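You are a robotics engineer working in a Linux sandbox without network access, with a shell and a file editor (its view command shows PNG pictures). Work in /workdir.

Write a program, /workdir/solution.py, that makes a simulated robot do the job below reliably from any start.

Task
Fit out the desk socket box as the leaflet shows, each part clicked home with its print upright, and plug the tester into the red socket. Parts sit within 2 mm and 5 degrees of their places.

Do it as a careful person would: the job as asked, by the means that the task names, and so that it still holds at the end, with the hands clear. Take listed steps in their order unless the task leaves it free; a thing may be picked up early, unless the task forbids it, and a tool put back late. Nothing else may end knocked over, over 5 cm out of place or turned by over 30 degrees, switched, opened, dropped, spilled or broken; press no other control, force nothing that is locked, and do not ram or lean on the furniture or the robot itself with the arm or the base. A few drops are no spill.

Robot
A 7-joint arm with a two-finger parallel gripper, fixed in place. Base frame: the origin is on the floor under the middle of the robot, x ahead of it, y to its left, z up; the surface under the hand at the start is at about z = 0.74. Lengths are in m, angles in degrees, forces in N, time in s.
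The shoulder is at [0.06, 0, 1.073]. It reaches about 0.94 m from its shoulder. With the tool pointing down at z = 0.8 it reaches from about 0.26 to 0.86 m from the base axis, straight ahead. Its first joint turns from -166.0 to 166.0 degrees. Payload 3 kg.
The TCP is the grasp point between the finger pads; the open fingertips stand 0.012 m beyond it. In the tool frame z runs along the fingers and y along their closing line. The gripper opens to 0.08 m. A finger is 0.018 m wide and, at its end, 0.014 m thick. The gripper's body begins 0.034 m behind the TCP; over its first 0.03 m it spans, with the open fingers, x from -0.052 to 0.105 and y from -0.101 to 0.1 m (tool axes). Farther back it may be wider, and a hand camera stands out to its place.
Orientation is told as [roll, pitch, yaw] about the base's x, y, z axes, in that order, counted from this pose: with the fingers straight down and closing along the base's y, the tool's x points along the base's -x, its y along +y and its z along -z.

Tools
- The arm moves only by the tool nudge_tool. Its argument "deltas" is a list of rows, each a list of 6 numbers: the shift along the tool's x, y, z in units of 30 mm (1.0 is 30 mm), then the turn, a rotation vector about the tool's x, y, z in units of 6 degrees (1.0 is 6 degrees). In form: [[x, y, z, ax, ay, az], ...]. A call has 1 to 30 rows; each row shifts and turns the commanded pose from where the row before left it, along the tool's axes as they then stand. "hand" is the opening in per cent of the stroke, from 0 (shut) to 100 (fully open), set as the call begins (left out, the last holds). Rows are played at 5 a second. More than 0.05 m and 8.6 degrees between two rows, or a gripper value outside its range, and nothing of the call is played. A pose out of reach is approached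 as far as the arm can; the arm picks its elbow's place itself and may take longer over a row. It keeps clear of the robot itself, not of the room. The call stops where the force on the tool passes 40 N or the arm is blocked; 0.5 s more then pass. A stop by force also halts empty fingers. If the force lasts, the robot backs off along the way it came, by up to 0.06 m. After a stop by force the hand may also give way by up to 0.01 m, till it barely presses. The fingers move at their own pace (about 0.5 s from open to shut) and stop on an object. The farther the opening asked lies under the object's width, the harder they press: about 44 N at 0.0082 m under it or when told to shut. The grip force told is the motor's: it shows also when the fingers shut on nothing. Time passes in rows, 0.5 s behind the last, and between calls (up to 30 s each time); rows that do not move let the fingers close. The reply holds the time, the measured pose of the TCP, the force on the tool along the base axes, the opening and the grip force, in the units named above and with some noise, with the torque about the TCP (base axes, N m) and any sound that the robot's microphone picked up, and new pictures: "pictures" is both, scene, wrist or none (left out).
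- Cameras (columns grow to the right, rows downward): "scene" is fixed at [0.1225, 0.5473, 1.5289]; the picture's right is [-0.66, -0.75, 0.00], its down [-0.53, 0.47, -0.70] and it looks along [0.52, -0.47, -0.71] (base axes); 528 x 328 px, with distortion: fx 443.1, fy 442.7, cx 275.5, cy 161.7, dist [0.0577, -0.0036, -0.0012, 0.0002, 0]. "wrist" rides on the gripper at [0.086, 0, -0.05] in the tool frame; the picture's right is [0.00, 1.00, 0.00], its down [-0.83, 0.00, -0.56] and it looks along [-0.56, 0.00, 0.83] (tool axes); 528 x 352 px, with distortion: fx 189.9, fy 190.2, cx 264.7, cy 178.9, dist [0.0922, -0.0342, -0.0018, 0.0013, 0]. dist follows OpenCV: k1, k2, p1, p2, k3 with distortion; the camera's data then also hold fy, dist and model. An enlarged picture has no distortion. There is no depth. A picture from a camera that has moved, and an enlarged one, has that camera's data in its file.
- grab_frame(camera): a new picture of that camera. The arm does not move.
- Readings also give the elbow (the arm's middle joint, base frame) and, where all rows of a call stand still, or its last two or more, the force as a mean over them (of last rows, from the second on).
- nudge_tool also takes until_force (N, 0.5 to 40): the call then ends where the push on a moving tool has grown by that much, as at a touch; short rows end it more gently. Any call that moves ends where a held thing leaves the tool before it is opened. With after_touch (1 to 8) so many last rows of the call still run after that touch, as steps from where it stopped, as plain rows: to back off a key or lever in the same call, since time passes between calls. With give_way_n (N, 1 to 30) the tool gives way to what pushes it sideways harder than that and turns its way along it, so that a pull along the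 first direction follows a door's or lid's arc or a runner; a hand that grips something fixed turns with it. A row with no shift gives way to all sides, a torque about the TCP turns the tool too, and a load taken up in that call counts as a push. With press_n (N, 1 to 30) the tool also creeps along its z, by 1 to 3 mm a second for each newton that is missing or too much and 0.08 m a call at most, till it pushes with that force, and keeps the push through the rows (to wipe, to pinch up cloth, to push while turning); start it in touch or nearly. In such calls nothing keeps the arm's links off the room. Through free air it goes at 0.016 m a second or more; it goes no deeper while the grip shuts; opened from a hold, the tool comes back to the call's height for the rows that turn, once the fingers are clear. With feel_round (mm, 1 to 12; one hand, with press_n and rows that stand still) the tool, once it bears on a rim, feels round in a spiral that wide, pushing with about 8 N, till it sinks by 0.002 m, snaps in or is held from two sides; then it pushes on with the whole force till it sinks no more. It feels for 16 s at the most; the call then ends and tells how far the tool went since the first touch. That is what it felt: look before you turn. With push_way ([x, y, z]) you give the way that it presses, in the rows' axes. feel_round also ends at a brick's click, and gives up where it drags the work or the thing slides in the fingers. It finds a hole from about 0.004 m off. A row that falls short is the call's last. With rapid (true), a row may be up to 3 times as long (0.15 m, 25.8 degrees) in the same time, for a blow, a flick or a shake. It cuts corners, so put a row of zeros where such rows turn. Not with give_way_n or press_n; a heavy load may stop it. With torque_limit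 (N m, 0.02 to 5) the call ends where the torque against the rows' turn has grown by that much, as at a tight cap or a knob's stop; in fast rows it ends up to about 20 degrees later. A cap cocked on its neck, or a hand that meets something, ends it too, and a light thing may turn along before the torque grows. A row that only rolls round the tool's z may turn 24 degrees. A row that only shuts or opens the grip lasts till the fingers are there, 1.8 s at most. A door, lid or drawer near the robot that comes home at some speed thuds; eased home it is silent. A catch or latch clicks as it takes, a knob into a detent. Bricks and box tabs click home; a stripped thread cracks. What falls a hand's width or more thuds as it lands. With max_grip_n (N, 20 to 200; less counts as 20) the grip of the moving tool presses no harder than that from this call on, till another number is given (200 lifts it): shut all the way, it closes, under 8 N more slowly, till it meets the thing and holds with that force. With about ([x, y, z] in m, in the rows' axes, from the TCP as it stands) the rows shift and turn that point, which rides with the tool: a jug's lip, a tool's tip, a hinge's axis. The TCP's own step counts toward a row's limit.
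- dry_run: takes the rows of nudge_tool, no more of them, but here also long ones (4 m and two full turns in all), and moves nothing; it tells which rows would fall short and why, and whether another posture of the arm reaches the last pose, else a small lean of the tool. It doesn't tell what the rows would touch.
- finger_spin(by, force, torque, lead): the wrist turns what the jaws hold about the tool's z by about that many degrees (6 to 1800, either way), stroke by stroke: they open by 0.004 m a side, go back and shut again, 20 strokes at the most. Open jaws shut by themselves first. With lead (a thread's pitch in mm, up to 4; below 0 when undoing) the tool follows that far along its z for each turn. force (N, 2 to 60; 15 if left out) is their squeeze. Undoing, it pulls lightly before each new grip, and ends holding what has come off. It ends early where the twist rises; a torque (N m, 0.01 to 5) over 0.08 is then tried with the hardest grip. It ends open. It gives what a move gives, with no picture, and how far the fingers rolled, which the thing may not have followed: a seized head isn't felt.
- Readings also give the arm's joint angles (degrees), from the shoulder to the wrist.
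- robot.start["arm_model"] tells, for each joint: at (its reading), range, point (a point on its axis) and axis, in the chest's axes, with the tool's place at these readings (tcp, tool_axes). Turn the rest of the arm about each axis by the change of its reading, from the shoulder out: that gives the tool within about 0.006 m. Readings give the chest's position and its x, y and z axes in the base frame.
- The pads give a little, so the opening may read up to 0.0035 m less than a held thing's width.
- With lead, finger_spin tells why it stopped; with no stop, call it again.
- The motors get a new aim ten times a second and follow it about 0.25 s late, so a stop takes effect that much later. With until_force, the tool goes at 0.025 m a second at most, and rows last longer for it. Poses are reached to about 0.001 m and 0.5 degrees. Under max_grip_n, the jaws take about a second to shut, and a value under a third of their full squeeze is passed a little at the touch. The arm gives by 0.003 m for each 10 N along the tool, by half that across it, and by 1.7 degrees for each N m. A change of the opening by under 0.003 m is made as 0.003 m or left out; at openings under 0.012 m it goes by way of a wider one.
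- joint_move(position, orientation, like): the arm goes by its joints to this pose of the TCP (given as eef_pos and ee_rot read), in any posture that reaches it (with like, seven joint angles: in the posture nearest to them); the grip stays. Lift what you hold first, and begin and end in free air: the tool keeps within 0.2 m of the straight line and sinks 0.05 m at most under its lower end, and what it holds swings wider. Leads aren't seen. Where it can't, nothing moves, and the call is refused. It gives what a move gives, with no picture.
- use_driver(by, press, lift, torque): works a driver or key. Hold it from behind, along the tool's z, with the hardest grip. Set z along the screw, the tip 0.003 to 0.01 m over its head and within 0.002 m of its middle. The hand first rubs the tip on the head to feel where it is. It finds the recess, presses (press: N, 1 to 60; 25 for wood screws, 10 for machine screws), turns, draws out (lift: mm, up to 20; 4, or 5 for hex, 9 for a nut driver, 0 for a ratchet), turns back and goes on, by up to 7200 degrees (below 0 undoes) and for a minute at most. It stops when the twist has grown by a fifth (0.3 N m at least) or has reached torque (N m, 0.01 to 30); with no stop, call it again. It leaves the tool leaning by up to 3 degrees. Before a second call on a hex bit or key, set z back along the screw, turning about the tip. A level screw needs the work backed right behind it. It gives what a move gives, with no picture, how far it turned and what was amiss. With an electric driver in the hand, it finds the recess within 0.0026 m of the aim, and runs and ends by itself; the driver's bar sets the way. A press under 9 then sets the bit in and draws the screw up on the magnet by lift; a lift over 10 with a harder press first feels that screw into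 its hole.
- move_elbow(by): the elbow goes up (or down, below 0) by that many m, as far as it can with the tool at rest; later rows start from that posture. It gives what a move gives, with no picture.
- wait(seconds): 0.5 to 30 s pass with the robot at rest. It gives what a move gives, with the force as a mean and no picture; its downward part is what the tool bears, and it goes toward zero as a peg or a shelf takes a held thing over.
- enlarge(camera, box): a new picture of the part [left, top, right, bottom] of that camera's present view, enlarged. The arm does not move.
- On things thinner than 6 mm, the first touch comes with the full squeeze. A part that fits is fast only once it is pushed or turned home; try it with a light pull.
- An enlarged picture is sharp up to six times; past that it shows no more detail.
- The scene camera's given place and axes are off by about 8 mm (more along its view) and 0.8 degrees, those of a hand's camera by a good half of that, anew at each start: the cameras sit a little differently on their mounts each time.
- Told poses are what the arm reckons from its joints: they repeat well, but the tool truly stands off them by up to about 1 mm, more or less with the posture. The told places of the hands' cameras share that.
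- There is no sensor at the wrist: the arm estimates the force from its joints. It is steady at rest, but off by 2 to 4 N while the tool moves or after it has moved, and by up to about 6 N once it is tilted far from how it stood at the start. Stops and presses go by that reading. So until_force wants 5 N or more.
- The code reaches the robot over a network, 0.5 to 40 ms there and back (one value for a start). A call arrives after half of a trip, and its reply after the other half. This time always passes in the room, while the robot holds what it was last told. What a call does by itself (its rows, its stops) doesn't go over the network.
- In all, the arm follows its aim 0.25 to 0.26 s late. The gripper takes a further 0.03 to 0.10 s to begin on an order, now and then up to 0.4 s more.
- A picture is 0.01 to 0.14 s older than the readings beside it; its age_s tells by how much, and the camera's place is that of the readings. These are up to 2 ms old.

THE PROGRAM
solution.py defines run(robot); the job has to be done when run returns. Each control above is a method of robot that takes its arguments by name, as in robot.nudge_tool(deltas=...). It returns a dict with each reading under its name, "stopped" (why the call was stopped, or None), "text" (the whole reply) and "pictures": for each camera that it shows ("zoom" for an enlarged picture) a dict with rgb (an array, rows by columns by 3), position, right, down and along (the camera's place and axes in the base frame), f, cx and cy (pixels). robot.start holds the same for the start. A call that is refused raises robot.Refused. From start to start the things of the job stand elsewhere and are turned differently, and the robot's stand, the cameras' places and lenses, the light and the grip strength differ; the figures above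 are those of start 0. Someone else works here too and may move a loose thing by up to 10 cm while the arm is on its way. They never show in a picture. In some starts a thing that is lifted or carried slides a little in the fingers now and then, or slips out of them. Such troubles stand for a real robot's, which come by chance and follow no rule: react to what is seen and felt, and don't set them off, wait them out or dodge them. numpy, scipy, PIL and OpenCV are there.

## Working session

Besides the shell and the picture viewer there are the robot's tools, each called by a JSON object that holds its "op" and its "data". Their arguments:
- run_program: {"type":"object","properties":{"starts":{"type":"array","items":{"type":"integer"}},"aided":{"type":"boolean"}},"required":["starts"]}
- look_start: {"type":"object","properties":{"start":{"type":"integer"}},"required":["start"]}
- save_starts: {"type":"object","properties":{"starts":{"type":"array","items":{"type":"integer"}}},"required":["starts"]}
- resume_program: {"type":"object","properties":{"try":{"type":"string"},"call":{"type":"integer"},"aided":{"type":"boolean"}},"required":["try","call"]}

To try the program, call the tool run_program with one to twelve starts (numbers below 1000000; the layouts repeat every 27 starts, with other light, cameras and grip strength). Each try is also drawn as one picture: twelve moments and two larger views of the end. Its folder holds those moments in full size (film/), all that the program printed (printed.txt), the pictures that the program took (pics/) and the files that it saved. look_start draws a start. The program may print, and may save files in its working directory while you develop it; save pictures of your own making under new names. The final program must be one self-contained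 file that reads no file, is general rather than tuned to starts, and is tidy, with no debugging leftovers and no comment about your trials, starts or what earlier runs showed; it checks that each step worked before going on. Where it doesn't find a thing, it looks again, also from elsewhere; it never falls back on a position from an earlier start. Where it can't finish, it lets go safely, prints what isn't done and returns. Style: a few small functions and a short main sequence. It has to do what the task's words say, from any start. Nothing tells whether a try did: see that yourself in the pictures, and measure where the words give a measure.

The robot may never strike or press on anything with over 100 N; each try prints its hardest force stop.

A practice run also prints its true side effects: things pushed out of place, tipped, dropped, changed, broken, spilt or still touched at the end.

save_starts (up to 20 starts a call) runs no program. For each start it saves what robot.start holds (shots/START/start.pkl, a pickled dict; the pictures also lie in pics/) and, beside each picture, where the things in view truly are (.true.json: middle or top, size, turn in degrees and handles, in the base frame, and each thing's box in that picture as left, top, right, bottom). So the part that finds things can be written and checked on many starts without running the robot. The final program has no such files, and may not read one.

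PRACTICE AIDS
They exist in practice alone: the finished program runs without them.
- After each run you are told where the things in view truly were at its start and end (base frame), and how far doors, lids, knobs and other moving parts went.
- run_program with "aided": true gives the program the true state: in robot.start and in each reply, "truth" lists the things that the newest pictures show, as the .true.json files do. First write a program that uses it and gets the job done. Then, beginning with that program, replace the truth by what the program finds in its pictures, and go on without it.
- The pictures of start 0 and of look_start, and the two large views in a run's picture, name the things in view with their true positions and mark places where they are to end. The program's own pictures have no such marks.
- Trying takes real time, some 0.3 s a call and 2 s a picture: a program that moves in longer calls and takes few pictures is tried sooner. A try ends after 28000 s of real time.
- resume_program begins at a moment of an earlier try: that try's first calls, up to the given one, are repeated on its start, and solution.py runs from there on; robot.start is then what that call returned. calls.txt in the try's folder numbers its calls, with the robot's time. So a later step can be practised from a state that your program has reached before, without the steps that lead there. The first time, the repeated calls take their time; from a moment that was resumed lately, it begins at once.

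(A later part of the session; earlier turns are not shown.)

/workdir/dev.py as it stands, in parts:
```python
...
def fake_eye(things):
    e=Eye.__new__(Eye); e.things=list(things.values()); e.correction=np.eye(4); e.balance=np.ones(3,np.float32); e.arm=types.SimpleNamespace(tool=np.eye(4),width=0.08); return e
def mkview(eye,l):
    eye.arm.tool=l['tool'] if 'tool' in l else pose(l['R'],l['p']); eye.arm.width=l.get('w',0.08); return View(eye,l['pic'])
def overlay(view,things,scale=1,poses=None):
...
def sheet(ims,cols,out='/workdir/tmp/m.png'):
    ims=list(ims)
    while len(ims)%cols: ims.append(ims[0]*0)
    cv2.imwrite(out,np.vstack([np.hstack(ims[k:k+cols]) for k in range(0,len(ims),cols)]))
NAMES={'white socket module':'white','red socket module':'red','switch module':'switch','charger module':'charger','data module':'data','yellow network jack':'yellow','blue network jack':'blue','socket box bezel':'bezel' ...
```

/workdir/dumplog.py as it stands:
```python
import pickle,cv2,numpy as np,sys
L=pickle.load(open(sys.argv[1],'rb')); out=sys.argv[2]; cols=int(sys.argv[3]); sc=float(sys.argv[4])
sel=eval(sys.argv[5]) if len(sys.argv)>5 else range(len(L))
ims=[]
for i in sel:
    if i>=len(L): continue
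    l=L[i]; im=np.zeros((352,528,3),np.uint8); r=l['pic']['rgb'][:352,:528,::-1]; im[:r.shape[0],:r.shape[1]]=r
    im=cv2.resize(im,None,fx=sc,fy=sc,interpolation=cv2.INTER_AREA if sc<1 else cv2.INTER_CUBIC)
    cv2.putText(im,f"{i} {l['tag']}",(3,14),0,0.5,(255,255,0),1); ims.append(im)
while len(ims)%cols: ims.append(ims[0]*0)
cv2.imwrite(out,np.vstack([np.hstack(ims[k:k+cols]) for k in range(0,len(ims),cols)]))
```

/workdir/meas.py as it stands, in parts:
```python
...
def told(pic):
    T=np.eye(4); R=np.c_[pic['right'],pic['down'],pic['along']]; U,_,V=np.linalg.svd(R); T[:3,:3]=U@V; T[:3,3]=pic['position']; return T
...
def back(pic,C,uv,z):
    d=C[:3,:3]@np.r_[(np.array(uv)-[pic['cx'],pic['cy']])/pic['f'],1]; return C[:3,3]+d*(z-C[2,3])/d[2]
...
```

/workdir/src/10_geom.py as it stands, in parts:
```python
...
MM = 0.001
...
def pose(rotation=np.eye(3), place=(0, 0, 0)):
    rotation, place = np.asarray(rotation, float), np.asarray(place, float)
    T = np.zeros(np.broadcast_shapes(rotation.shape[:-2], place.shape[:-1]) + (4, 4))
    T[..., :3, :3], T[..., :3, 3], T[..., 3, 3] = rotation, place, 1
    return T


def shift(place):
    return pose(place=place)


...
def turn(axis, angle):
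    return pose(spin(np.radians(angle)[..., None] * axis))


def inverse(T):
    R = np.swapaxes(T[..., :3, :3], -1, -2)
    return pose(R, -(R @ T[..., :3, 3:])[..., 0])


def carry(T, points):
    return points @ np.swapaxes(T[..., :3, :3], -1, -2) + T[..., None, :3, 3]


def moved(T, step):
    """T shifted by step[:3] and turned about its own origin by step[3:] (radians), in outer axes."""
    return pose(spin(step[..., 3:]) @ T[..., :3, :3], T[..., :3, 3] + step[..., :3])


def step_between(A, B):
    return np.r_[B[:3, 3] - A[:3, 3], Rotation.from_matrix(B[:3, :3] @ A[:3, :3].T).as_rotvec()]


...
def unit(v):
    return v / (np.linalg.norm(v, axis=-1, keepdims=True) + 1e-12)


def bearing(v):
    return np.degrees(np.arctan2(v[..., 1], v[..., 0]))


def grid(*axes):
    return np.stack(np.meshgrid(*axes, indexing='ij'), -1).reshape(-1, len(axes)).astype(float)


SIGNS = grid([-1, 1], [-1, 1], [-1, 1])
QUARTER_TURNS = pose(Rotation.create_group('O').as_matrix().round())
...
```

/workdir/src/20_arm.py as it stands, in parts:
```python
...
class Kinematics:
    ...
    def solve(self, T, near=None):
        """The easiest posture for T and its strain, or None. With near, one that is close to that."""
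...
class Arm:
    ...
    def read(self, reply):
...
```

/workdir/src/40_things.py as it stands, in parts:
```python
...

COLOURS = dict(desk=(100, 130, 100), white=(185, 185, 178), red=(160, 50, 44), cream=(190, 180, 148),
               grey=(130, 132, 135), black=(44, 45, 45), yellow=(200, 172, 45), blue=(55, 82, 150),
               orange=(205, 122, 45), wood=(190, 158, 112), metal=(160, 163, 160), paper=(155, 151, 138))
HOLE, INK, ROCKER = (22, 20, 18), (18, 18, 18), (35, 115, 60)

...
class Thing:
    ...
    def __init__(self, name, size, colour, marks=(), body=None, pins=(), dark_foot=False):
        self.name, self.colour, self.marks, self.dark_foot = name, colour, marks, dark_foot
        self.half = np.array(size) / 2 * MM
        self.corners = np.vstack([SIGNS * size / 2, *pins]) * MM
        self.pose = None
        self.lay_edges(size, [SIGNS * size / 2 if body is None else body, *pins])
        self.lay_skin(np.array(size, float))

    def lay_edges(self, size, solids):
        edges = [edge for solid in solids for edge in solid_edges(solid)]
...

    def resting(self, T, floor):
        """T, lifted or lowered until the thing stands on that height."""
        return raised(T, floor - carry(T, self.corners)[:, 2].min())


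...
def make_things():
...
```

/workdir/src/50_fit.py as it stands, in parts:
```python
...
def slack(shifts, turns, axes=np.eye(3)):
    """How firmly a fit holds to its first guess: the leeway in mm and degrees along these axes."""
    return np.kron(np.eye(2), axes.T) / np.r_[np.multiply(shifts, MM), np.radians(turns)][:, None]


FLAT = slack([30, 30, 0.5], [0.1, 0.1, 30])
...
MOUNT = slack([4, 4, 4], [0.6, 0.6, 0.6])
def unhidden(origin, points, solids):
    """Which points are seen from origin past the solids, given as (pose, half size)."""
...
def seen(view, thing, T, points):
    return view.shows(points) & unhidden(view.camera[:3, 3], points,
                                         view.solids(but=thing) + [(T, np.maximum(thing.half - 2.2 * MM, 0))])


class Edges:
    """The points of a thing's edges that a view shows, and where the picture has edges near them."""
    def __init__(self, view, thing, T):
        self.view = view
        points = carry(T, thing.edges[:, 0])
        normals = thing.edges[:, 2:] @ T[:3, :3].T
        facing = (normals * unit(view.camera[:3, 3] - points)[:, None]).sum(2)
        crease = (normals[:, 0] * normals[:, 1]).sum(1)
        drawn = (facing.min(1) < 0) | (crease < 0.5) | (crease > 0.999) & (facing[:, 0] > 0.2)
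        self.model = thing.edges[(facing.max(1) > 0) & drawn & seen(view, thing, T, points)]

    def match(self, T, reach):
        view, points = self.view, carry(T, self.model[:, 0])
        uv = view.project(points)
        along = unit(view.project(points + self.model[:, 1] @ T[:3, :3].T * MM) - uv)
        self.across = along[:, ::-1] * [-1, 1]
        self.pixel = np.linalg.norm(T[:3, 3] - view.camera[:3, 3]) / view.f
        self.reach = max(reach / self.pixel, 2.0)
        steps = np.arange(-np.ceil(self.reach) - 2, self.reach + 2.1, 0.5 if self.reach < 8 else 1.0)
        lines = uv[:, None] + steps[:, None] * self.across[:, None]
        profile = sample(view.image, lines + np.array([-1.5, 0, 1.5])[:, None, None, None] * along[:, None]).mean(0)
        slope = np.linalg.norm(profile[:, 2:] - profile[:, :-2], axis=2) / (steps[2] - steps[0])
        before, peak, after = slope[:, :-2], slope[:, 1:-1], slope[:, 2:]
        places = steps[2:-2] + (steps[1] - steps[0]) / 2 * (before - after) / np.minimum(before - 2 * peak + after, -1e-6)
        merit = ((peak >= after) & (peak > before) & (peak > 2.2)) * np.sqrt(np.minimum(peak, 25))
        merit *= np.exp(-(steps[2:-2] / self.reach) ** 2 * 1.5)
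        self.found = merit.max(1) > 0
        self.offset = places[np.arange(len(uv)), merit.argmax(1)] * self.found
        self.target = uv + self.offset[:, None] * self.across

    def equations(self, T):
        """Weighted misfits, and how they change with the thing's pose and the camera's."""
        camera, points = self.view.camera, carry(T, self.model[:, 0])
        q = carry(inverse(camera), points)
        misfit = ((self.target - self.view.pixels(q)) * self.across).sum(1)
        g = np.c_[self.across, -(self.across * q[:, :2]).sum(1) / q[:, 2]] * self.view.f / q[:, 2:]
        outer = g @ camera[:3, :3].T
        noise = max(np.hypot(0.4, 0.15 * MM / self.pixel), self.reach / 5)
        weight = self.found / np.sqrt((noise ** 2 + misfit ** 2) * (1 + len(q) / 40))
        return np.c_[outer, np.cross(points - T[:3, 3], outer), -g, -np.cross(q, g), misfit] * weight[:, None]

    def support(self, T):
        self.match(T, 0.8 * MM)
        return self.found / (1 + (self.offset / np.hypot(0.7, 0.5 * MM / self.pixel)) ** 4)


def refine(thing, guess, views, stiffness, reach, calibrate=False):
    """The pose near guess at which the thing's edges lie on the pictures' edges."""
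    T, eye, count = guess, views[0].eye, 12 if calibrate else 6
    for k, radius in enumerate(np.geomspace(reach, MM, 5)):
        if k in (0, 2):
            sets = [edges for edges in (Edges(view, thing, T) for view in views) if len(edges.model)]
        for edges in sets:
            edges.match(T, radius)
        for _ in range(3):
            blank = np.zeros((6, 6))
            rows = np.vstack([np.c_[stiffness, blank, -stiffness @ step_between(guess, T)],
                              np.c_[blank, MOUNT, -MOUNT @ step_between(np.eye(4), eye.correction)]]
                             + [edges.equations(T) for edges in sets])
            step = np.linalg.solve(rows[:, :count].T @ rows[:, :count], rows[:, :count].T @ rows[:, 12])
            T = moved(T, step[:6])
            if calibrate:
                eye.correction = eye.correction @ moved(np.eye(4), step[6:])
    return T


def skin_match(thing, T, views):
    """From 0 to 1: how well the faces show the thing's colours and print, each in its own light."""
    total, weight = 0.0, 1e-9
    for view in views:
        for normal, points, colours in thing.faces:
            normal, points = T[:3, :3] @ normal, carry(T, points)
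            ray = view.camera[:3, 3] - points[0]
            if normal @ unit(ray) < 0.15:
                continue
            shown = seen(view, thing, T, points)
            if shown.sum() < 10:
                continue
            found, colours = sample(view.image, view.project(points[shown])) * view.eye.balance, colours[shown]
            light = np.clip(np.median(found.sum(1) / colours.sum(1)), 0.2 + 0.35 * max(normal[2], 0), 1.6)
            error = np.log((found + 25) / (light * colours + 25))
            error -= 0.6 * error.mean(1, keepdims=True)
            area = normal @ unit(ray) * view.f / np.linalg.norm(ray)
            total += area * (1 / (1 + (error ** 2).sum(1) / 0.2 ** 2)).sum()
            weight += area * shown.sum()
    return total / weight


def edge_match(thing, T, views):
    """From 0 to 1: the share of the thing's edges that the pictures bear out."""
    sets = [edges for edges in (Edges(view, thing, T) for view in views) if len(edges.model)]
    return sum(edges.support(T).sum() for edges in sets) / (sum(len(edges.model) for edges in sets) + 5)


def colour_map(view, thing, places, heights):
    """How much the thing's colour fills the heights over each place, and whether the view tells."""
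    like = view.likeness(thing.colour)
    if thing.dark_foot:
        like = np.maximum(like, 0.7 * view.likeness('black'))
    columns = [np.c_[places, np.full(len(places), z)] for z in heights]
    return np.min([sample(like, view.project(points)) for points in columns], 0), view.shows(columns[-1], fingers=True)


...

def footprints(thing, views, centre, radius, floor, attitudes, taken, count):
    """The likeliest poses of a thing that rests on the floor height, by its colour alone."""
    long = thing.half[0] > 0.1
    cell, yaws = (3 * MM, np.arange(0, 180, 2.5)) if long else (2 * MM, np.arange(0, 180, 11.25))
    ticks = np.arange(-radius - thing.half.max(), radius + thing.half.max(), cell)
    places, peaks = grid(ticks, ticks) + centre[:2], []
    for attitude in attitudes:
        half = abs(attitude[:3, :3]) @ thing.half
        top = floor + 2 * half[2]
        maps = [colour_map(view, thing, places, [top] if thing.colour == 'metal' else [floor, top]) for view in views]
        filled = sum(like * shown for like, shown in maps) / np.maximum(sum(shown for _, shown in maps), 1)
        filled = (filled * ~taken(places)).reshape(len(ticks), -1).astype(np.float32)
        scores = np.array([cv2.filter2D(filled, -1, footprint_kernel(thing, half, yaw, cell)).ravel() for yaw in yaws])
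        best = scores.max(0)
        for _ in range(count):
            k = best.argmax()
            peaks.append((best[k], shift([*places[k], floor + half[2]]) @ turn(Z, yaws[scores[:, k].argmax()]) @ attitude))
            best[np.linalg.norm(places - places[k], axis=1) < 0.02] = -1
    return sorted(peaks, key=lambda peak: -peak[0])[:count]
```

View /workdir/tmp/m.png

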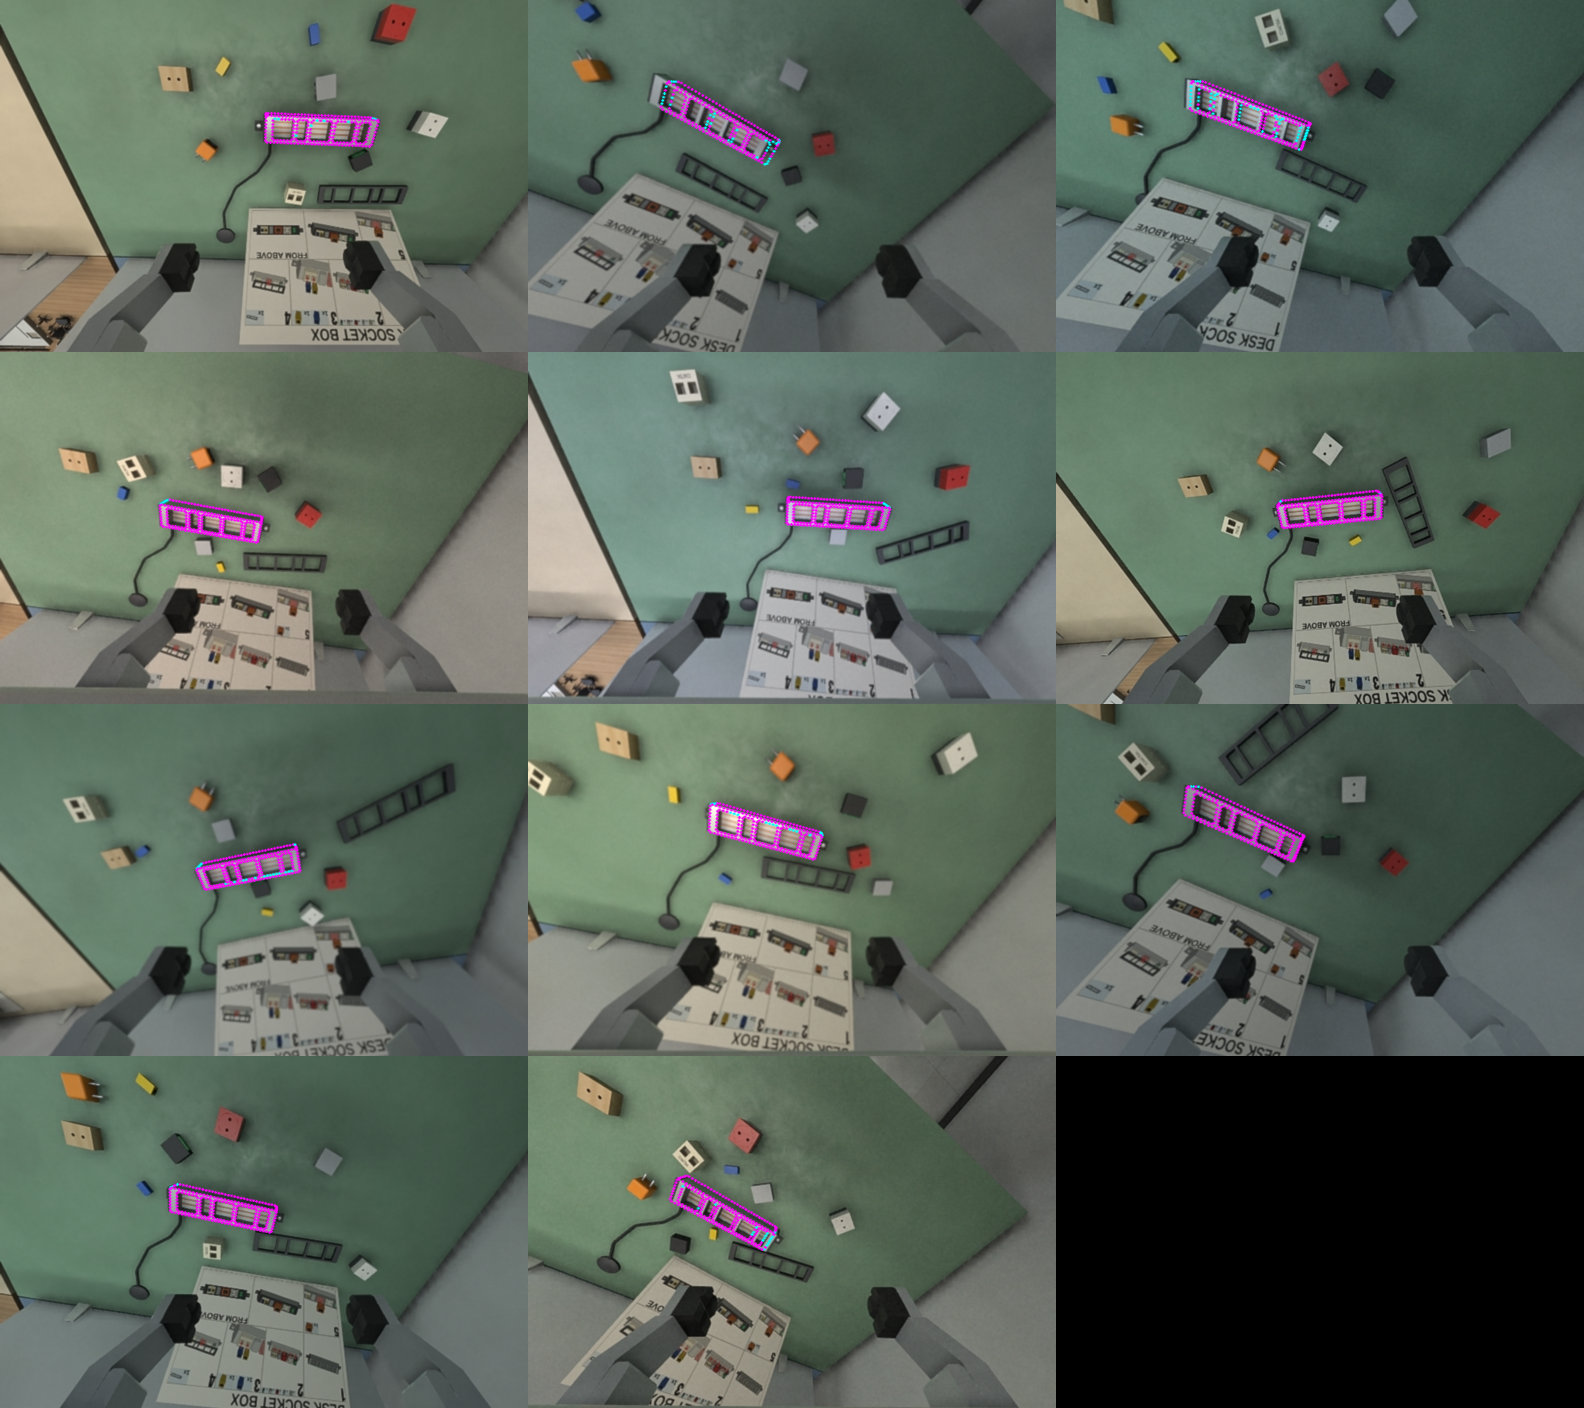

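```bash
cd /workdir && python3 dumplog.py runs/005_start0/log.pkl tmp/a.png 3 1 "[19,20,21,22,23,24]" && python3 -c "
import cv2,numpy as np
a=cv2.imread('tmp/a.png'); b=[cv2.imread(f) for f in ['shots/9/pics/000_scene.png','shots/6/pics/000_scene.png','shots/3/pics/000_scene.png']]
cv2.imwrite('tmp/m.png',np.vstack([a,np.hstack([cv2.resize(x,(528,328)) for x in b])]))
import pickle
for s in (0,3,6,9):
    st=pickle.load(open(f'shots/{s}/start.pkl','rb')); print(st['pictures']['scene']['position'], st['eef_pos'], st['joint angles'])
print(st['pictures']['wrist'].keys())
"; cat runs/008_start9/calls.txt | cut -c1-250
```

```text
[0.1225 0.5473 1.5289] [0.4208, -0.0539, 1.0964] [-7.0, -34.0, -1.3, 147.5, -0.8, 66.5, -7.7]
[ 0.8883 -0.0808  1.3785] [0.5001, 0.2043, 1.0104] [24.8, -6.3, 0.2, 135.5, 0.0, 50.7, 25.0]
[0.8018 0.0473 1.4707] [-0.1303, 0.4674, 1.055] [81.8, -7.2, 29.6, 128.3, 4.2, 58.0, 109.0]
[0.8282 0.4406 1.3414] [-0.0723, 0.4056, 1.0084] [76.7, -18.8, 31.1, 146.0, 12.5, 50.8, 98.7]
dict_keys(['position', 'right', 'down', 'along', 'f', 'cx', 'cy', 'fy', 'dist', 'model', 'age_s', 'rgb'])
1 3.0 s joint_move
2 3.0 s enlarge
3 4.6 s joint_move
4 4.6 s enlarge
5 4.6 s enlarge
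6 4.6 s enlarge
```

View /workdir/tmp/m.png

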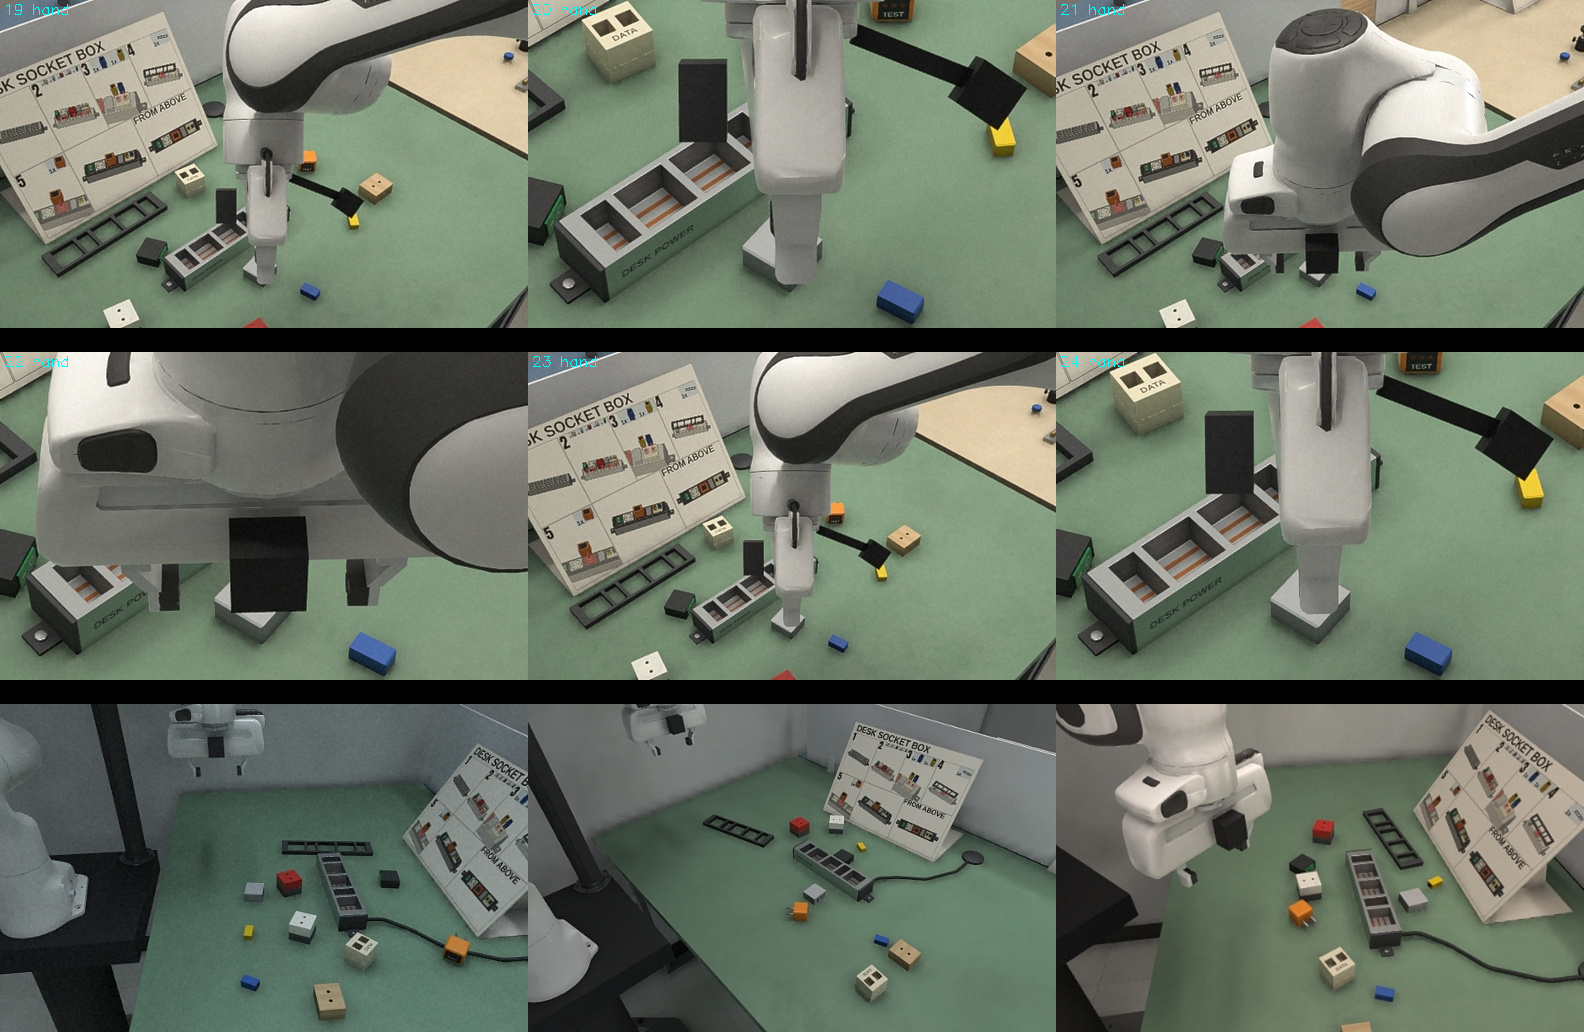

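```bash
cd /workdir && python3 - <<'E'
from meas import *
import json,glob
for s,uv,top in ((9,(139,155),(107,0)),(6,(64,179),(8,0))):
    p=pickle.load(open(f'shots/{s}/start.pkl','rb'))['pictures']['scene']; C=told(p); uv=np.array(uv,float); uv[1]*=p['rgb'].shape[0]/328
    print(p['rgb'].shape,[back(p,C,uv,z) for z in (0.74,0.76)],[back(p,C,top,z) for z in (1.0,1.1,1.2)])
for s in range(20):
    th={}
    for f in glob.glob(f'shots/{s}/pics/*.true.json'):
        for t in json.load(open(f))['things']: th[t['name']]=t
    a=[(round(np.degrees(np.arctan2(t['centre'][1],t['centre'][0]-0.06))),round(np.hypot(t['centre'][1],t['centre'][0]-0.06),2),n[:6]) for n,t in th.items()]
    print(s,min(a),max(a), 'far:',[(x[1].item(),x[2]) for x in a if x[1]>0.78 and x[2]!='socket' ])
E
```

```text
(328, 528, 3) [array([-0.173,  0.173,  0.74 ]), array([-0.14 ,  0.182,  0.76 ])] [array([-0.855, -0.01 ,  1.   ]), array([-0.362,  0.122,  1.1  ]), array([0.131, 0.254, 1.2  ])]
(328, 528, 3) [array([-0.151,  0.143,  0.74 ]), array([-0.125,  0.141,  0.76 ])] [array([-0.885,  0.314,  1.   ]), array([-0.526,  0.257,  1.1  ]), array([-0.168,  0.201,  1.2  ])]
0 (-10, np.float64(0.68), 'socket') (34, np.float64(0.7), 'white ') far: []
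1 (-15, np.float64(0.42), 'yellow') (36, np.float64(0.65), 'red so') far: [(0.87, 'white ')]
2 (-21, np.float64(0.7), 'blue n') (38, np.float64(0.43), 'charge') far: [(0.87, 'white ')]
3 (26, np.float64(0.73), 'blue n') (64, np.float64(0.69), 'red so') far: [(0.81, 'charge'), (0.87, 'yellow')]
4 (23, np.float64(0.47), 'data m') (79, np.float64(0.68), 'red so') far: []
5 (21, np.float64(0.75), 'data m') (74, np.float64(0.64), 'charge') far: [(0.79, 'red so'), (0.79, 'switch')]
6 (43, np.float64(0.68), 'data m') (104, np.float64(0.62), 'socket') far: [(0.84, 'white '), (0.83, 'yellow')]
7 (-30, np.float64(0.72), 'data m') (49, np.float64(0.55), 'white ') far: [(0.79, 'charge')]
8 (-13, np.float64(0.43), 'yellow') (39, np.float64(0.69), 'red so') far: [(0.79, 'blue n')]
9 (61, np.float64(0.51), 'blue n') (107, np.float64(0.71), 'socket') far: [(0.8, 'switch')]
10 (19, np.float64(0.55), 'socket') (75, np.float64(0.88), 'white ') far: [(0.88, 'white '), (0.79, 'data m')]
11 (48, np.float64(0.71), 'socket') (87, np.float64(0.71), 'white ') far: [(0.84, 'switch')]
12 (-16, np.float64(0.64), 'socket') (40, np.float64(0.69), 'charge') far: []
13 (-17, np.float64(0.48), 'data m') (36, np.float64(0.36), 'charge') far: []
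14 (38, np.float64(0.68), 'blue n') (73, np.float64(0.78), 'switch') far: []
15 (-12, np.float64(0.37), 'data m') (39, np.float64(0.53), 'white ') far: []
16 (-37, np.float64(0.51), 'socket') (37, np.float64(0.58), 'white ') far: []
17 (34, np.float64(0.69), 'socket') (77, np.float64(0.69), 'charge') far: [(0.79, 'switch'), (0.79, 'data m')]
18 (12, np.float64(0.59), 'blue n') (79, np.float64(0.49), 'white ') far: [(0.8, 'red so')]
19 (31, np.float64(0.76), 'socket') (77, np.float64(0.73), 'white ') far: []
```

```bash
cd /workdir && cat > src/30_eye.py <<'E'
# ---------------------------------------------------------------- pictures

COLOURS = dict(desk=(100, 130, 100), white=(185, 185, 178), red=(160, 50, 44), cream=(190, 180, 148),
               grey=(130, 132, 135), black=(44, 45, 45), yellow=(200, 172, 45), blue=(55, 82, 150),
               orange=(205, 122, 45), wood=(190, 158, 112), metal=(160, 163, 160), paper=(155, 151, 138))


def camera_pose(picture):
    axes = np.c_[picture['right'], picture['down'], picture['along']]
    return pose(Rotation.from_matrix(axes).as_matrix(), picture['position'])


def sample(image, uv):
    """The image's values at pixel places uv (any shape, 2)."""
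    flat = np.resize(np.clip(uv, -1, 1e4).astype(np.float32), (uv.size // 2048 + 1, 1024, 2))
    values = cv2.remap(image, flat, None, cv2.INTER_LINEAR, borderMode=cv2.BORDER_REPLICATE)
    return values.reshape((-1,) + image.shape[2:])[:uv.size // 2].reshape(uv.shape[:-1] + image.shape[2:])


def finger_solids(tool, width):
    pieces = [((0, 7, 2), (9.5, 8, 10.5)), ((0, 14, -22), (13, 13, 15))]
    return [(tool @ shift((np.array(middle) * MM + width / 2 * Y) * [1, side, 1]), np.array(half) * MM)
            for middle, half in pieces for side in (-1, 1)]


def solids_of(things, but=None):
    """The things that have been found, each as a pose and a half size."""
    return [(thing.pose, thing.half) for thing in things if thing is not but and thing.pose is not None]


class View:
    """One enlarged picture of the wrist camera, with the fingers as they then stood."""

    def __init__(self, eye, picture):
        self.eye, self.fingers = eye, finger_solids(eye.arm.tool, eye.arm.width)
        self.told = camera_pose(picture)
        self.f, self.centre = picture['f'], np.array([picture['cx'], picture['cy']])
        self.image = cv2.GaussianBlur(picture['rgb'].astype(np.float32), (0, 0), 0.6)
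        self.size = np.array(self.image.shape[1::-1])
        self.distances = {}

    @property
    def camera(self):
        return self.told @ self.eye.correction

    def pixels(self, points):
        """Where points of the camera's own frame are seen."""
        return points[..., :2] / np.maximum(points[..., 2:], 0.005) * self.f + self.centre

    def project(self, points):
        return self.pixels(carry(inverse(self.camera), points))

    def pixel_size(self, point):
        return np.linalg.norm(point - self.camera[:3, 3]) / self.f

    def shows(self, points, clear_of=()):
        """Which points lie in the picture, and outside the outlines of these solids."""
        uv = self.project(points)
        inside = ((uv > 3) & (uv < self.size - 4)).all(-1)
        if clear_of:
            mask = np.zeros(self.size[::-1], np.float32)
            for T, half in clear_of:
                cv2.fillConvexPoly(mask, cv2.convexHull(self.project(carry(T, SIGNS * half)).astype(np.int32)), 1)
            inside &= sample(mask, uv) < 0.5
        return inside

    def likeness(self, colour):
        """From 0 to 1 at each pixel: how well this colour, in some light, explains it against the others."""
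        if not self.distances:
            pixels = self.image * self.eye.balance
            for name, rgb in COLOURS.items():
                rgb = np.float32(rgb)
                light = np.clip(pixels @ rgb / (rgb @ rgb), 0.1 if name == 'black' else 0.33, 1.5)
                misfit = ((pixels - light[..., None] * rgb) ** 2).sum(2)
                self.distances[name] = misfit / (pixels.sum(2) + 60) ** 2 + 3e-4
        return np.min(list(self.distances.values()), 0) / self.distances[colour]


class Eye:
    """The wrist camera. correction is how it truly sits, as seen from its told place."""

    def __init__(self, robot, arm, things):
        self.robot, self.arm, self.things = robot, arm, things
        self.lens = robot.start['pictures']['wrist']
        self.size = np.array(self.lens['rgb'].shape[1::-1])
        self.mount = inverse(arm.tool) @ camera_pose(self.lens)
        self.correction, self.balance = np.eye(4), np.ones(3, np.float32)

    def enlarge(self, low, high):
        reply = self.robot.enlarge(camera='wrist', box=[int(v) for v in (*low, *high)])
        return View(self, reply['pictures']['zoom'])

    def wide(self):
        return self.enlarge((0, 0), self.size)

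    def look(self, points):
        """A picture that these points just fit into."""
        q = carry(inverse(self.arm.tool @ self.mount @ self.correction), points)
        xy = np.clip(q[:, :2] / np.maximum(q[:, 2:], 0.02), -1.3, 1.3)
        square, (k1, k2) = (xy ** 2).sum(1, keepdims=True), self.lens['dist'][:2]
        uv = xy * (1 + k1 * square + k2 * square ** 2) * self.lens['f'] + [self.lens['cx'], self.lens['cy']]
        size = self.size * np.clip((np.ptp(uv, axis=0) / self.size).max(), 0.17, 1)
        low = np.clip((uv.min(0) + uv.max(0) - size) / 2, 0, self.size - size)
        return self.enlarge(low, low + size)

    def balance_on_desk(self, view):
        pixels = view.image.reshape(-1, 3)
        green = pixels[(pixels[:, 1] > 1.12 * pixels[:, 0]) & (pixels[:, 1] > pixels[:, 2])]
        if len(green) > len(pixels) / 20:
            self.balance = np.float32(COLOURS['desk'] / np.percentile(green, 70, axis=0))

    def tool_pose(self, attitude, point, distance, above_centre=12.0):
        """The tool's pose from which the point is seen, so many degrees above the picture's centre."""
        camera = attitude @ self.mount
        ray = (camera @ turn(X, above_centre))[..., :3, 2]
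        return shift(point - distance * ray - camera[..., :3, 3]) @ attitude


E
python3 - <<'E'
s=open('/workdir/src/40_things.py').read()
a=s.index('COLOURS = '); b=s.index('HOLE, INK')
s=s[:a]+s[b:]
s=s.replace('''        self.pose = None
''','''        self.pose = None
        self.long = size[0] > 200
        self.attitudes = [Q for Q in QUARTER_TURNS if Q[2, 2] > 0 or not (self.long or colour == 'wood')]
        self.lookalikes = [Q for Q in self.attitudes if abs(abs(Q[:3, :3]) @ size - size).max() < 4.5]
''')
s=s.replace('''    def resting(self''','''    def outline(self, T, margin):
        return carry(T, SIGNS * (abs(self.corners).max(0) + margin))

    def foot(self, T):
        return carry(T, self.corners)[:, 2].min()

    def resting(self''').replace("floor - carry(T, self.corners)[:, 2].min())","floor - self.foot(T))")
open('/workdir/src/40_things.py','w').write(s)

s=open('/workdir/src/50_fit.py').read()
s=s.replace('''    return view.shows(points) & unhidden(view.camera[:3, 3], points,
                                         view.solids(but=thing) + [(T, np.maximum(thing.half - 2.2 * MM, 0))])''','''    solids = view.fingers + solids_of(view.eye.things, thing) + [(T, np.maximum(thing.half - 2.2 * MM, 0))]
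    return view.shows(points) & unhidden(view.camera[:3, 3], points, solids)''')
s=s.replace('''& seen(view, thing, T, points)]

    def match(self, T, reach):
        view, points = self.view, carry(T, self.model[:, 0])
        uv = view.project(points)
        along = unit(view.project(points + self.model[:, 1] @ T[:3, :3].T * MM) - uv)
        self.across = along[:, ::-1] * [-1, 1]
        self.pixel = np.linalg.norm(T[:3, 3] - view.camera[:3, 3]) / view.f
''','''& seen(view, thing, T, points)]
        self.pixel = view.pixel_size(T[:3, 3])

    def drawn(self, T):
        """The points in the picture, with the directions along and across their edges."""
        points = carry(T, self.model[:, 0])
        uv = self.view.project(points)
        along = unit(self.view.project(points + self.model[:, 1] @ T[:3, :3].T * MM) - uv)
        return uv, along, along[:, ::-1] * [-1, 1]

    def contrast(self, T, offsets, span):
        """For each offset of the thing, how much contrast lies across its edges."""
        step = self.drawn(T)[2] * max(span / self.pixel, 0.8)
        uv = self.view.project(carry(T, self.model[:, 0]) + offsets[:, None])
        jump = np.linalg.norm(sample(self.view.image, uv + step) - sample(self.view.image, uv - step), axis=2)
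        return (jump / (jump + 25)).sum(1)

    def match(self, T, reach):
        view, (uv, along, self.across) = self.view, self.drawn(T)
''')
s=s.replace("noise = max(np.hypot(0.4, 0.15 * MM / self.pixel), self.reach / 5)","noise = max(np.hypot(0.4, 0.15 * MM / self.pixel), self.reach / 5) * tolerance").replace("def equations(self, T):","def equations(self, T, tolerance):")
a=s.index('def refine('); b=s.index('def skin_match')
s=s[:a]+'''def edges_in(views, thing, T):
    return [edges for edges in (Edges(view, thing, T) for view in views) if len(edges.model)]


def improved(T, guess, stiffness, sets, eye=None, tolerance=1.0):
    """One least-squares step for a pose and, given the eye, for that eye's correction too."""
    count, rows = 6, [edges.equations(T, tolerance) for edges in sets]
    rows.append(np.c_[stiffness, np.zeros((6, 6)), -stiffness @ step_between(guess, T)])
    if eye:
        count = 12
        rows.append(np.c_[np.zeros((6, 6)), MOUNT, -MOUNT @ step_between(np.eye(4), eye.correction)])
    rows = np.vstack(rows)
    step = np.linalg.solve(rows[:, :count].T @ rows[:, :count], rows[:, :count].T @ rows[:, 12])
    if eye:
        eye.correction = eye.correction @ moved(np.eye(4), step[6:])
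    return moved(T, step[:6])


def slide(thing, T, views, reach, axes=(X, Y)):
    """T, shifted along two axes by up to reach to where the thing's edges meet the most contrast."""
    ticks = np.linspace(-reach, reach, 21)
    offsets = grid(ticks, ticks) @ axes
    contrast = sum(edges.contrast(T, offsets, reach / 12) for edges in edges_in(views, thing, T))
    return shift(offsets[np.argmax((contrast + 1) * (1 - 0.1 * (offsets ** 2).sum(1) / reach ** 2))]) @ T


def refine(thing, guess, views, stiffness, reach=3 * MM, start=None):
    """The pose near guess at which the thing's edges lie on the pictures' edges."""
    T = guess if start is None else start
    for k, radius in enumerate(np.geomspace(reach, MM, 5)):
        if k in (0, 2):
            sets = edges_in(views, thing, T)
        for edges in sets:
            edges.match(T, radius)
        for _ in range(3):
            T = improved(T, guess, stiffness, sets)
    return T


def calibrate(thing, views):
    """Correct the camera's mount so that all views agree on the thing's pose."""
    guess = T = thing.pose
    sets = []
    for view in views:
        alone = refine(thing, slide(thing, guess, [view], 8 * MM), [view], slack([30, 30, 3], [1, 1, 5]))
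        for edges in edges_in([view], thing, alone):
            edges.match(alone, MM)
            sets.append(edges)
    for tolerance in np.geomspace(10, 1, 15):
        T = improved(T, guess, slack([30, 30, 5], [0.1, 0.1, 30]), sets, views[0].eye, tolerance)
    thing.pose = T


'''+s[b:]
s=s.replace('''    sets = [edges for edges in (Edges(view, thing, T) for view in views) if len(edges.model)]
    return sum(edges.support(T).sum() for edges in sets) / (sum(len(edges.model) for edges in sets) + 5)
''','''    sets = edges_in(views, thing, T)
    return sum(edges.support(T).sum() for edges in sets) / (sum(len(edges.model) for edges in sets) + 3)


def quality(thing, T, views):
    """From 0 to 1: how well the thing at T explains the pictures. The box's metal mirrors any colour."""
    edges = edge_match(thing, T, views)
    return edges if thing.colour == 'metal' else edges ** 0.4 * skin_match(thing, T, views) ** 0.6


def best_of(thing, poses, views):
    return max(((quality(thing, T, views), T) for T in poses), key=lambda fit: fit[0])


def right_way_round(thing, T, views, stiffness=FLAT):
    """The quality and pose of the best among the attitudes that have about the same outline as T."""
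    poses = [thing.resting(T @ Q, thing.foot(T)) for Q in thing.lookalikes]
    poses.sort(key=lambda T: -quality(thing, T, views))
    return best_of(thing, [refine(thing, T, views, stiffness) for T in poses[:4]], views)
''')
s=s.replace("view.shows(columns[-1], fingers=True)","view.shows(columns[-1], view.fingers)")
s=s.replace('''    long = thing.half[0] > 0.1
    cell, yaws = (3 * MM, np.arange(0, 180, 2.5)) if long else''','''    cell, yaws = (3 * MM, np.arange(0, 180, 2.5)) if thing.long else''')
s=s.replace("def footprints(thing, views, centre, radius, floor, attitudes, taken, count):","def footprints(thing, views, centre, radius, floor, taken, count):")
s=s.replace('''    for attitude in attitudes:
        half = abs''','''    for attitude in {abs(Q[2, :3]).argmax(): Q for Q in thing.attitudes}.values():
        half = abs''')
s=s.replace("(filled * ~taken(places))","(filled * free)").replace('''    places, peaks = grid(ticks, ticks) + centre[:2], []
''','''    places, peaks = grid(ticks, ticks) + centre[:2], []
    free = np.ones(len(places), bool)
    for T, half in taken:
        free &= (abs((places - T[:2, 3]) @ T[:2, :2]) > half[:2] + 3 * MM).any(1)
''')
s=s.replace("    return sorted(peaks, key=lambda peak: -peak[0])[:count]\n","""    return [T for score, T in sorted(peaks, key=lambda peak: -peak[0])[:count] if score > 0.1]


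def search(thing, views, centre, radius, floor, taken=()):
    \"\"\"The quality and pose of the thing, if it rests on the floor height within radius of centre.\"\"\"
    fits = [(0.0, None)]
    for T in footprints(thing, views, centre, radius, floor, taken, 3 if thing.long else 5):
        for start in [T, T @ turn(Z, 180)] if thing.long else [T]:
            start = slide(thing, start, views, (18 if thing.long else 6) * MM)
            fits.append(best_of(thing, [refine(thing, start, views, FLAT)], views))
    fits.sort(key=lambda fit: -fit[0])
    if not thing.long:
        fits = [right_way_round(thing, T, views) for score, T in fits[:2] if score > 0.7 * fits[0][0]] or fits
    return max(fits, key=lambda fit: fit[0])
""")
open('/workdir/src/50_fit.py','w').write(s)
E
cat > t1.py <<'E'
from dev import *
ims=[]
for s in [0,1,2,3,4,5,6,7,8,10,11]:
    L=pickle.load(open(f'runs/008_start{s}/log.pkl','rb'))
    th=make_things(); eye=fake_eye(th); V=[mkview(eye,l) for l in L]; eye.balance_on_desk(V[2])
    t=time.time(); box=th['box']; views=[V[0],V[1],V[4]]
    C=V[1].camera; c=C[:3,3]+C[:3,2]*0.45
    q,box.pose=search(box,[V[2]],c,0.35,0.74); t1=time.time()-t
    q2,box.pose=search(box,[V[1]],box.pose[:3,3],0.03,0.74)
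    calibrate(box,views+[V[2]]); T=box.pose
    print(s,round(q,2),round(q2,2),T[:3,3],round(bearing(T[:3,0]),1),round(edge_match(box,T,views),2),step_between(np.eye(4),eye.correction)*1000,round(t1,2),round(time.time()-t,2))
    truth={NAMES[t['name']]:t for t in json.load(open(glob.glob(f'shots/{s}/pics/*scene*.true.json')[0]))['things'] if t['name'] in NAMES}
    out=''; t=time.time()
    for n in ['bezel','block','red','yellow','blue','tester','data','white','charger','switch']:
        taken=solids_of([th['box'],th['bezel']],th[n])
        q,P=search(th[n],views+[V[2]],T[:3,3]-0.05*T[:3,1],0.42,T[2,3]-0.02,taken); th[n].pose=P
        e=np.linalg.norm(P[:2,3]-truth[n]['centre'][:2])*1000 if n in truth and P is not None else 0
        out+=f' {n} {q:.2f}/{e:.0f}'
    print('   ',out,round(time.time()-t,1))
    ims.append(overlay(V[2],th.values()))
sheet(ims,3)
E
python3 t1.py
```

```text
0 0.96 0.93 [0.665 0.149 0.76 ] -89.8 0.95 [ 2.936 -0.344  0.329 -4.982  1.583 10.456] 0.53 0.86
     bezel 0.84/4 block 0.88/0 red 0.71/4 yellow 0.49/2 blue 0.71/4 tester 0.69/12 data 0.83/4 white 0.87/4 charger 0.87/3 switch 0.86/4 17.2
1 0.87 0.82 [0.662 0.141 0.765] -90.3 0.88 [ 1.174  1.03   4.063  1.55  -9.115  1.238] 0.45 0.78
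     bezel 0.77/7 block 0.85/0 red 0.66/5 yellow 0.45/217 blue 0.47/5 tester 0.62/4 data 0.69/214 white 0.53/371 charger 0.60/318 switch 0.83/7 15.8
2 0.92 0.91 [0.665 0.05  0.761] -89.5 0.84 [-0.134  3.122  1.916 -1.156  3.926 -1.207] 0.44 0.77
     bezel 0.80/6 block 0.84/0 red 0.61/104 yellow 0.53/5 blue 0.72/4 tester 0.64/6 data 0.79/4 white 0.67/479 charger 0.79/4 switch 0.80/5 16.9
3 0.85 0.8 [0.582 0.5   0.756] -45.8 0.93 [  4.125  -1.559  -3.396   7.658 -18.436   6.251] 0.46 0.8
     bezel 0.80/5 block 0.78/0 red 0.71/3 yellow 0.70/6 blue 0.73/5 tester 0.48/9 data 0.80/4 white 0.80/2 charger 0.87/4 switch 0.85/2 16.6
4 0.94 0.92 [0.44  0.573 0.757] -45.1 0.95 [-0.261 -2.289 -3.06   6.851 -0.813 -4.613] 0.45 0.77
     bezel 0.81/3 block 0.85/0 red 0.75/2 yellow 0.67/3 blue 0.68/2 tester 0.56/10 data 0.71/3 white 0.79/2 charger 0.83/2 switch 0.87/1 16.9
5 0.96 0.97 [0.583 0.43  0.759] -45.1 0.96 [ 0.876 -3.322 -1.4   -4.183 -1.997  2.924] 0.47 0.8
     bezel 0.90/3 block 0.86/0 red 0.85/3 yellow 0.75/3 blue 0.78/3 tester 0.53/12 data 0.82/4 white 0.87/3 charger 0.86/2 switch 0.88/4 17.5
6 0.91 0.94 [0.26  0.663 0.76 ] -0.6 0.9 [ 0.971 -1.453 -0.614  1.335 -4.074  3.681] 0.44 0.77
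     bezel 0.78/4 block 0.83/0 red 0.71/5 yellow 0.68/6 blue 0.66/6 tester 0.48/11 data 0.73/6 white 0.56/323 charger 0.74/170 switch 0.64/4 16.3
7 0.88 0.91 [0.666 0.094 0.76 ] -90.3 0.89 [ 1.891  3.728  1.481 -0.821 -3.285  5.431] 0.42 0.73
     bezel 0.81/2 block 0.85/0 red 0.68/2 yellow 0.70/2 blue 0.73/2 tester 0.54/9 data 0.70/177 white 0.80/2 charger 0.86/3 switch 0.92/1 16.1
8 0.94 0.86 [0.661 0.094 0.764] -90.3 0.82 [  4.113  -2.257  -0.227   9.571 -11.116  11.722] 0.43 0.74
     bezel 0.37/586 block 0.82/0 red 0.75/4 yellow 0.80/5 blue 0.73/7 tester 0.64/6 data 0.62/115 white 0.78/3 charger 0.83/7 switch 0.85/3 15.9
10 0.97 0.98 [0.51  0.501 0.759] -45.0 0.96 [-0.222  2.806  1.042  8.042 -6.169 -2.084] 0.43 0.74
     bezel 0.83/2 block 0.85/0 red 0.61/128 yellow 0.68/2 blue 0.76/2 tester 0.54/12 data 0.82/3 white 0.84/2 charger 0.86/2 switch 0.76/2 15.7
11 0.98 0.97 [0.372 0.638 0.762] -45.9 0.85 [  4.602   3.79    3.564  -5.907 -18.607   7.653] 0.43 0.76
     bezel 0.78/10 block 0.77/0 red 0.47/319 yellow 0.70/9 blue 0.54/4 tester 0.58/11 data 0.78/6 white 0.80/7 charger 0.83/5 switch 0.84/9 17.4
```

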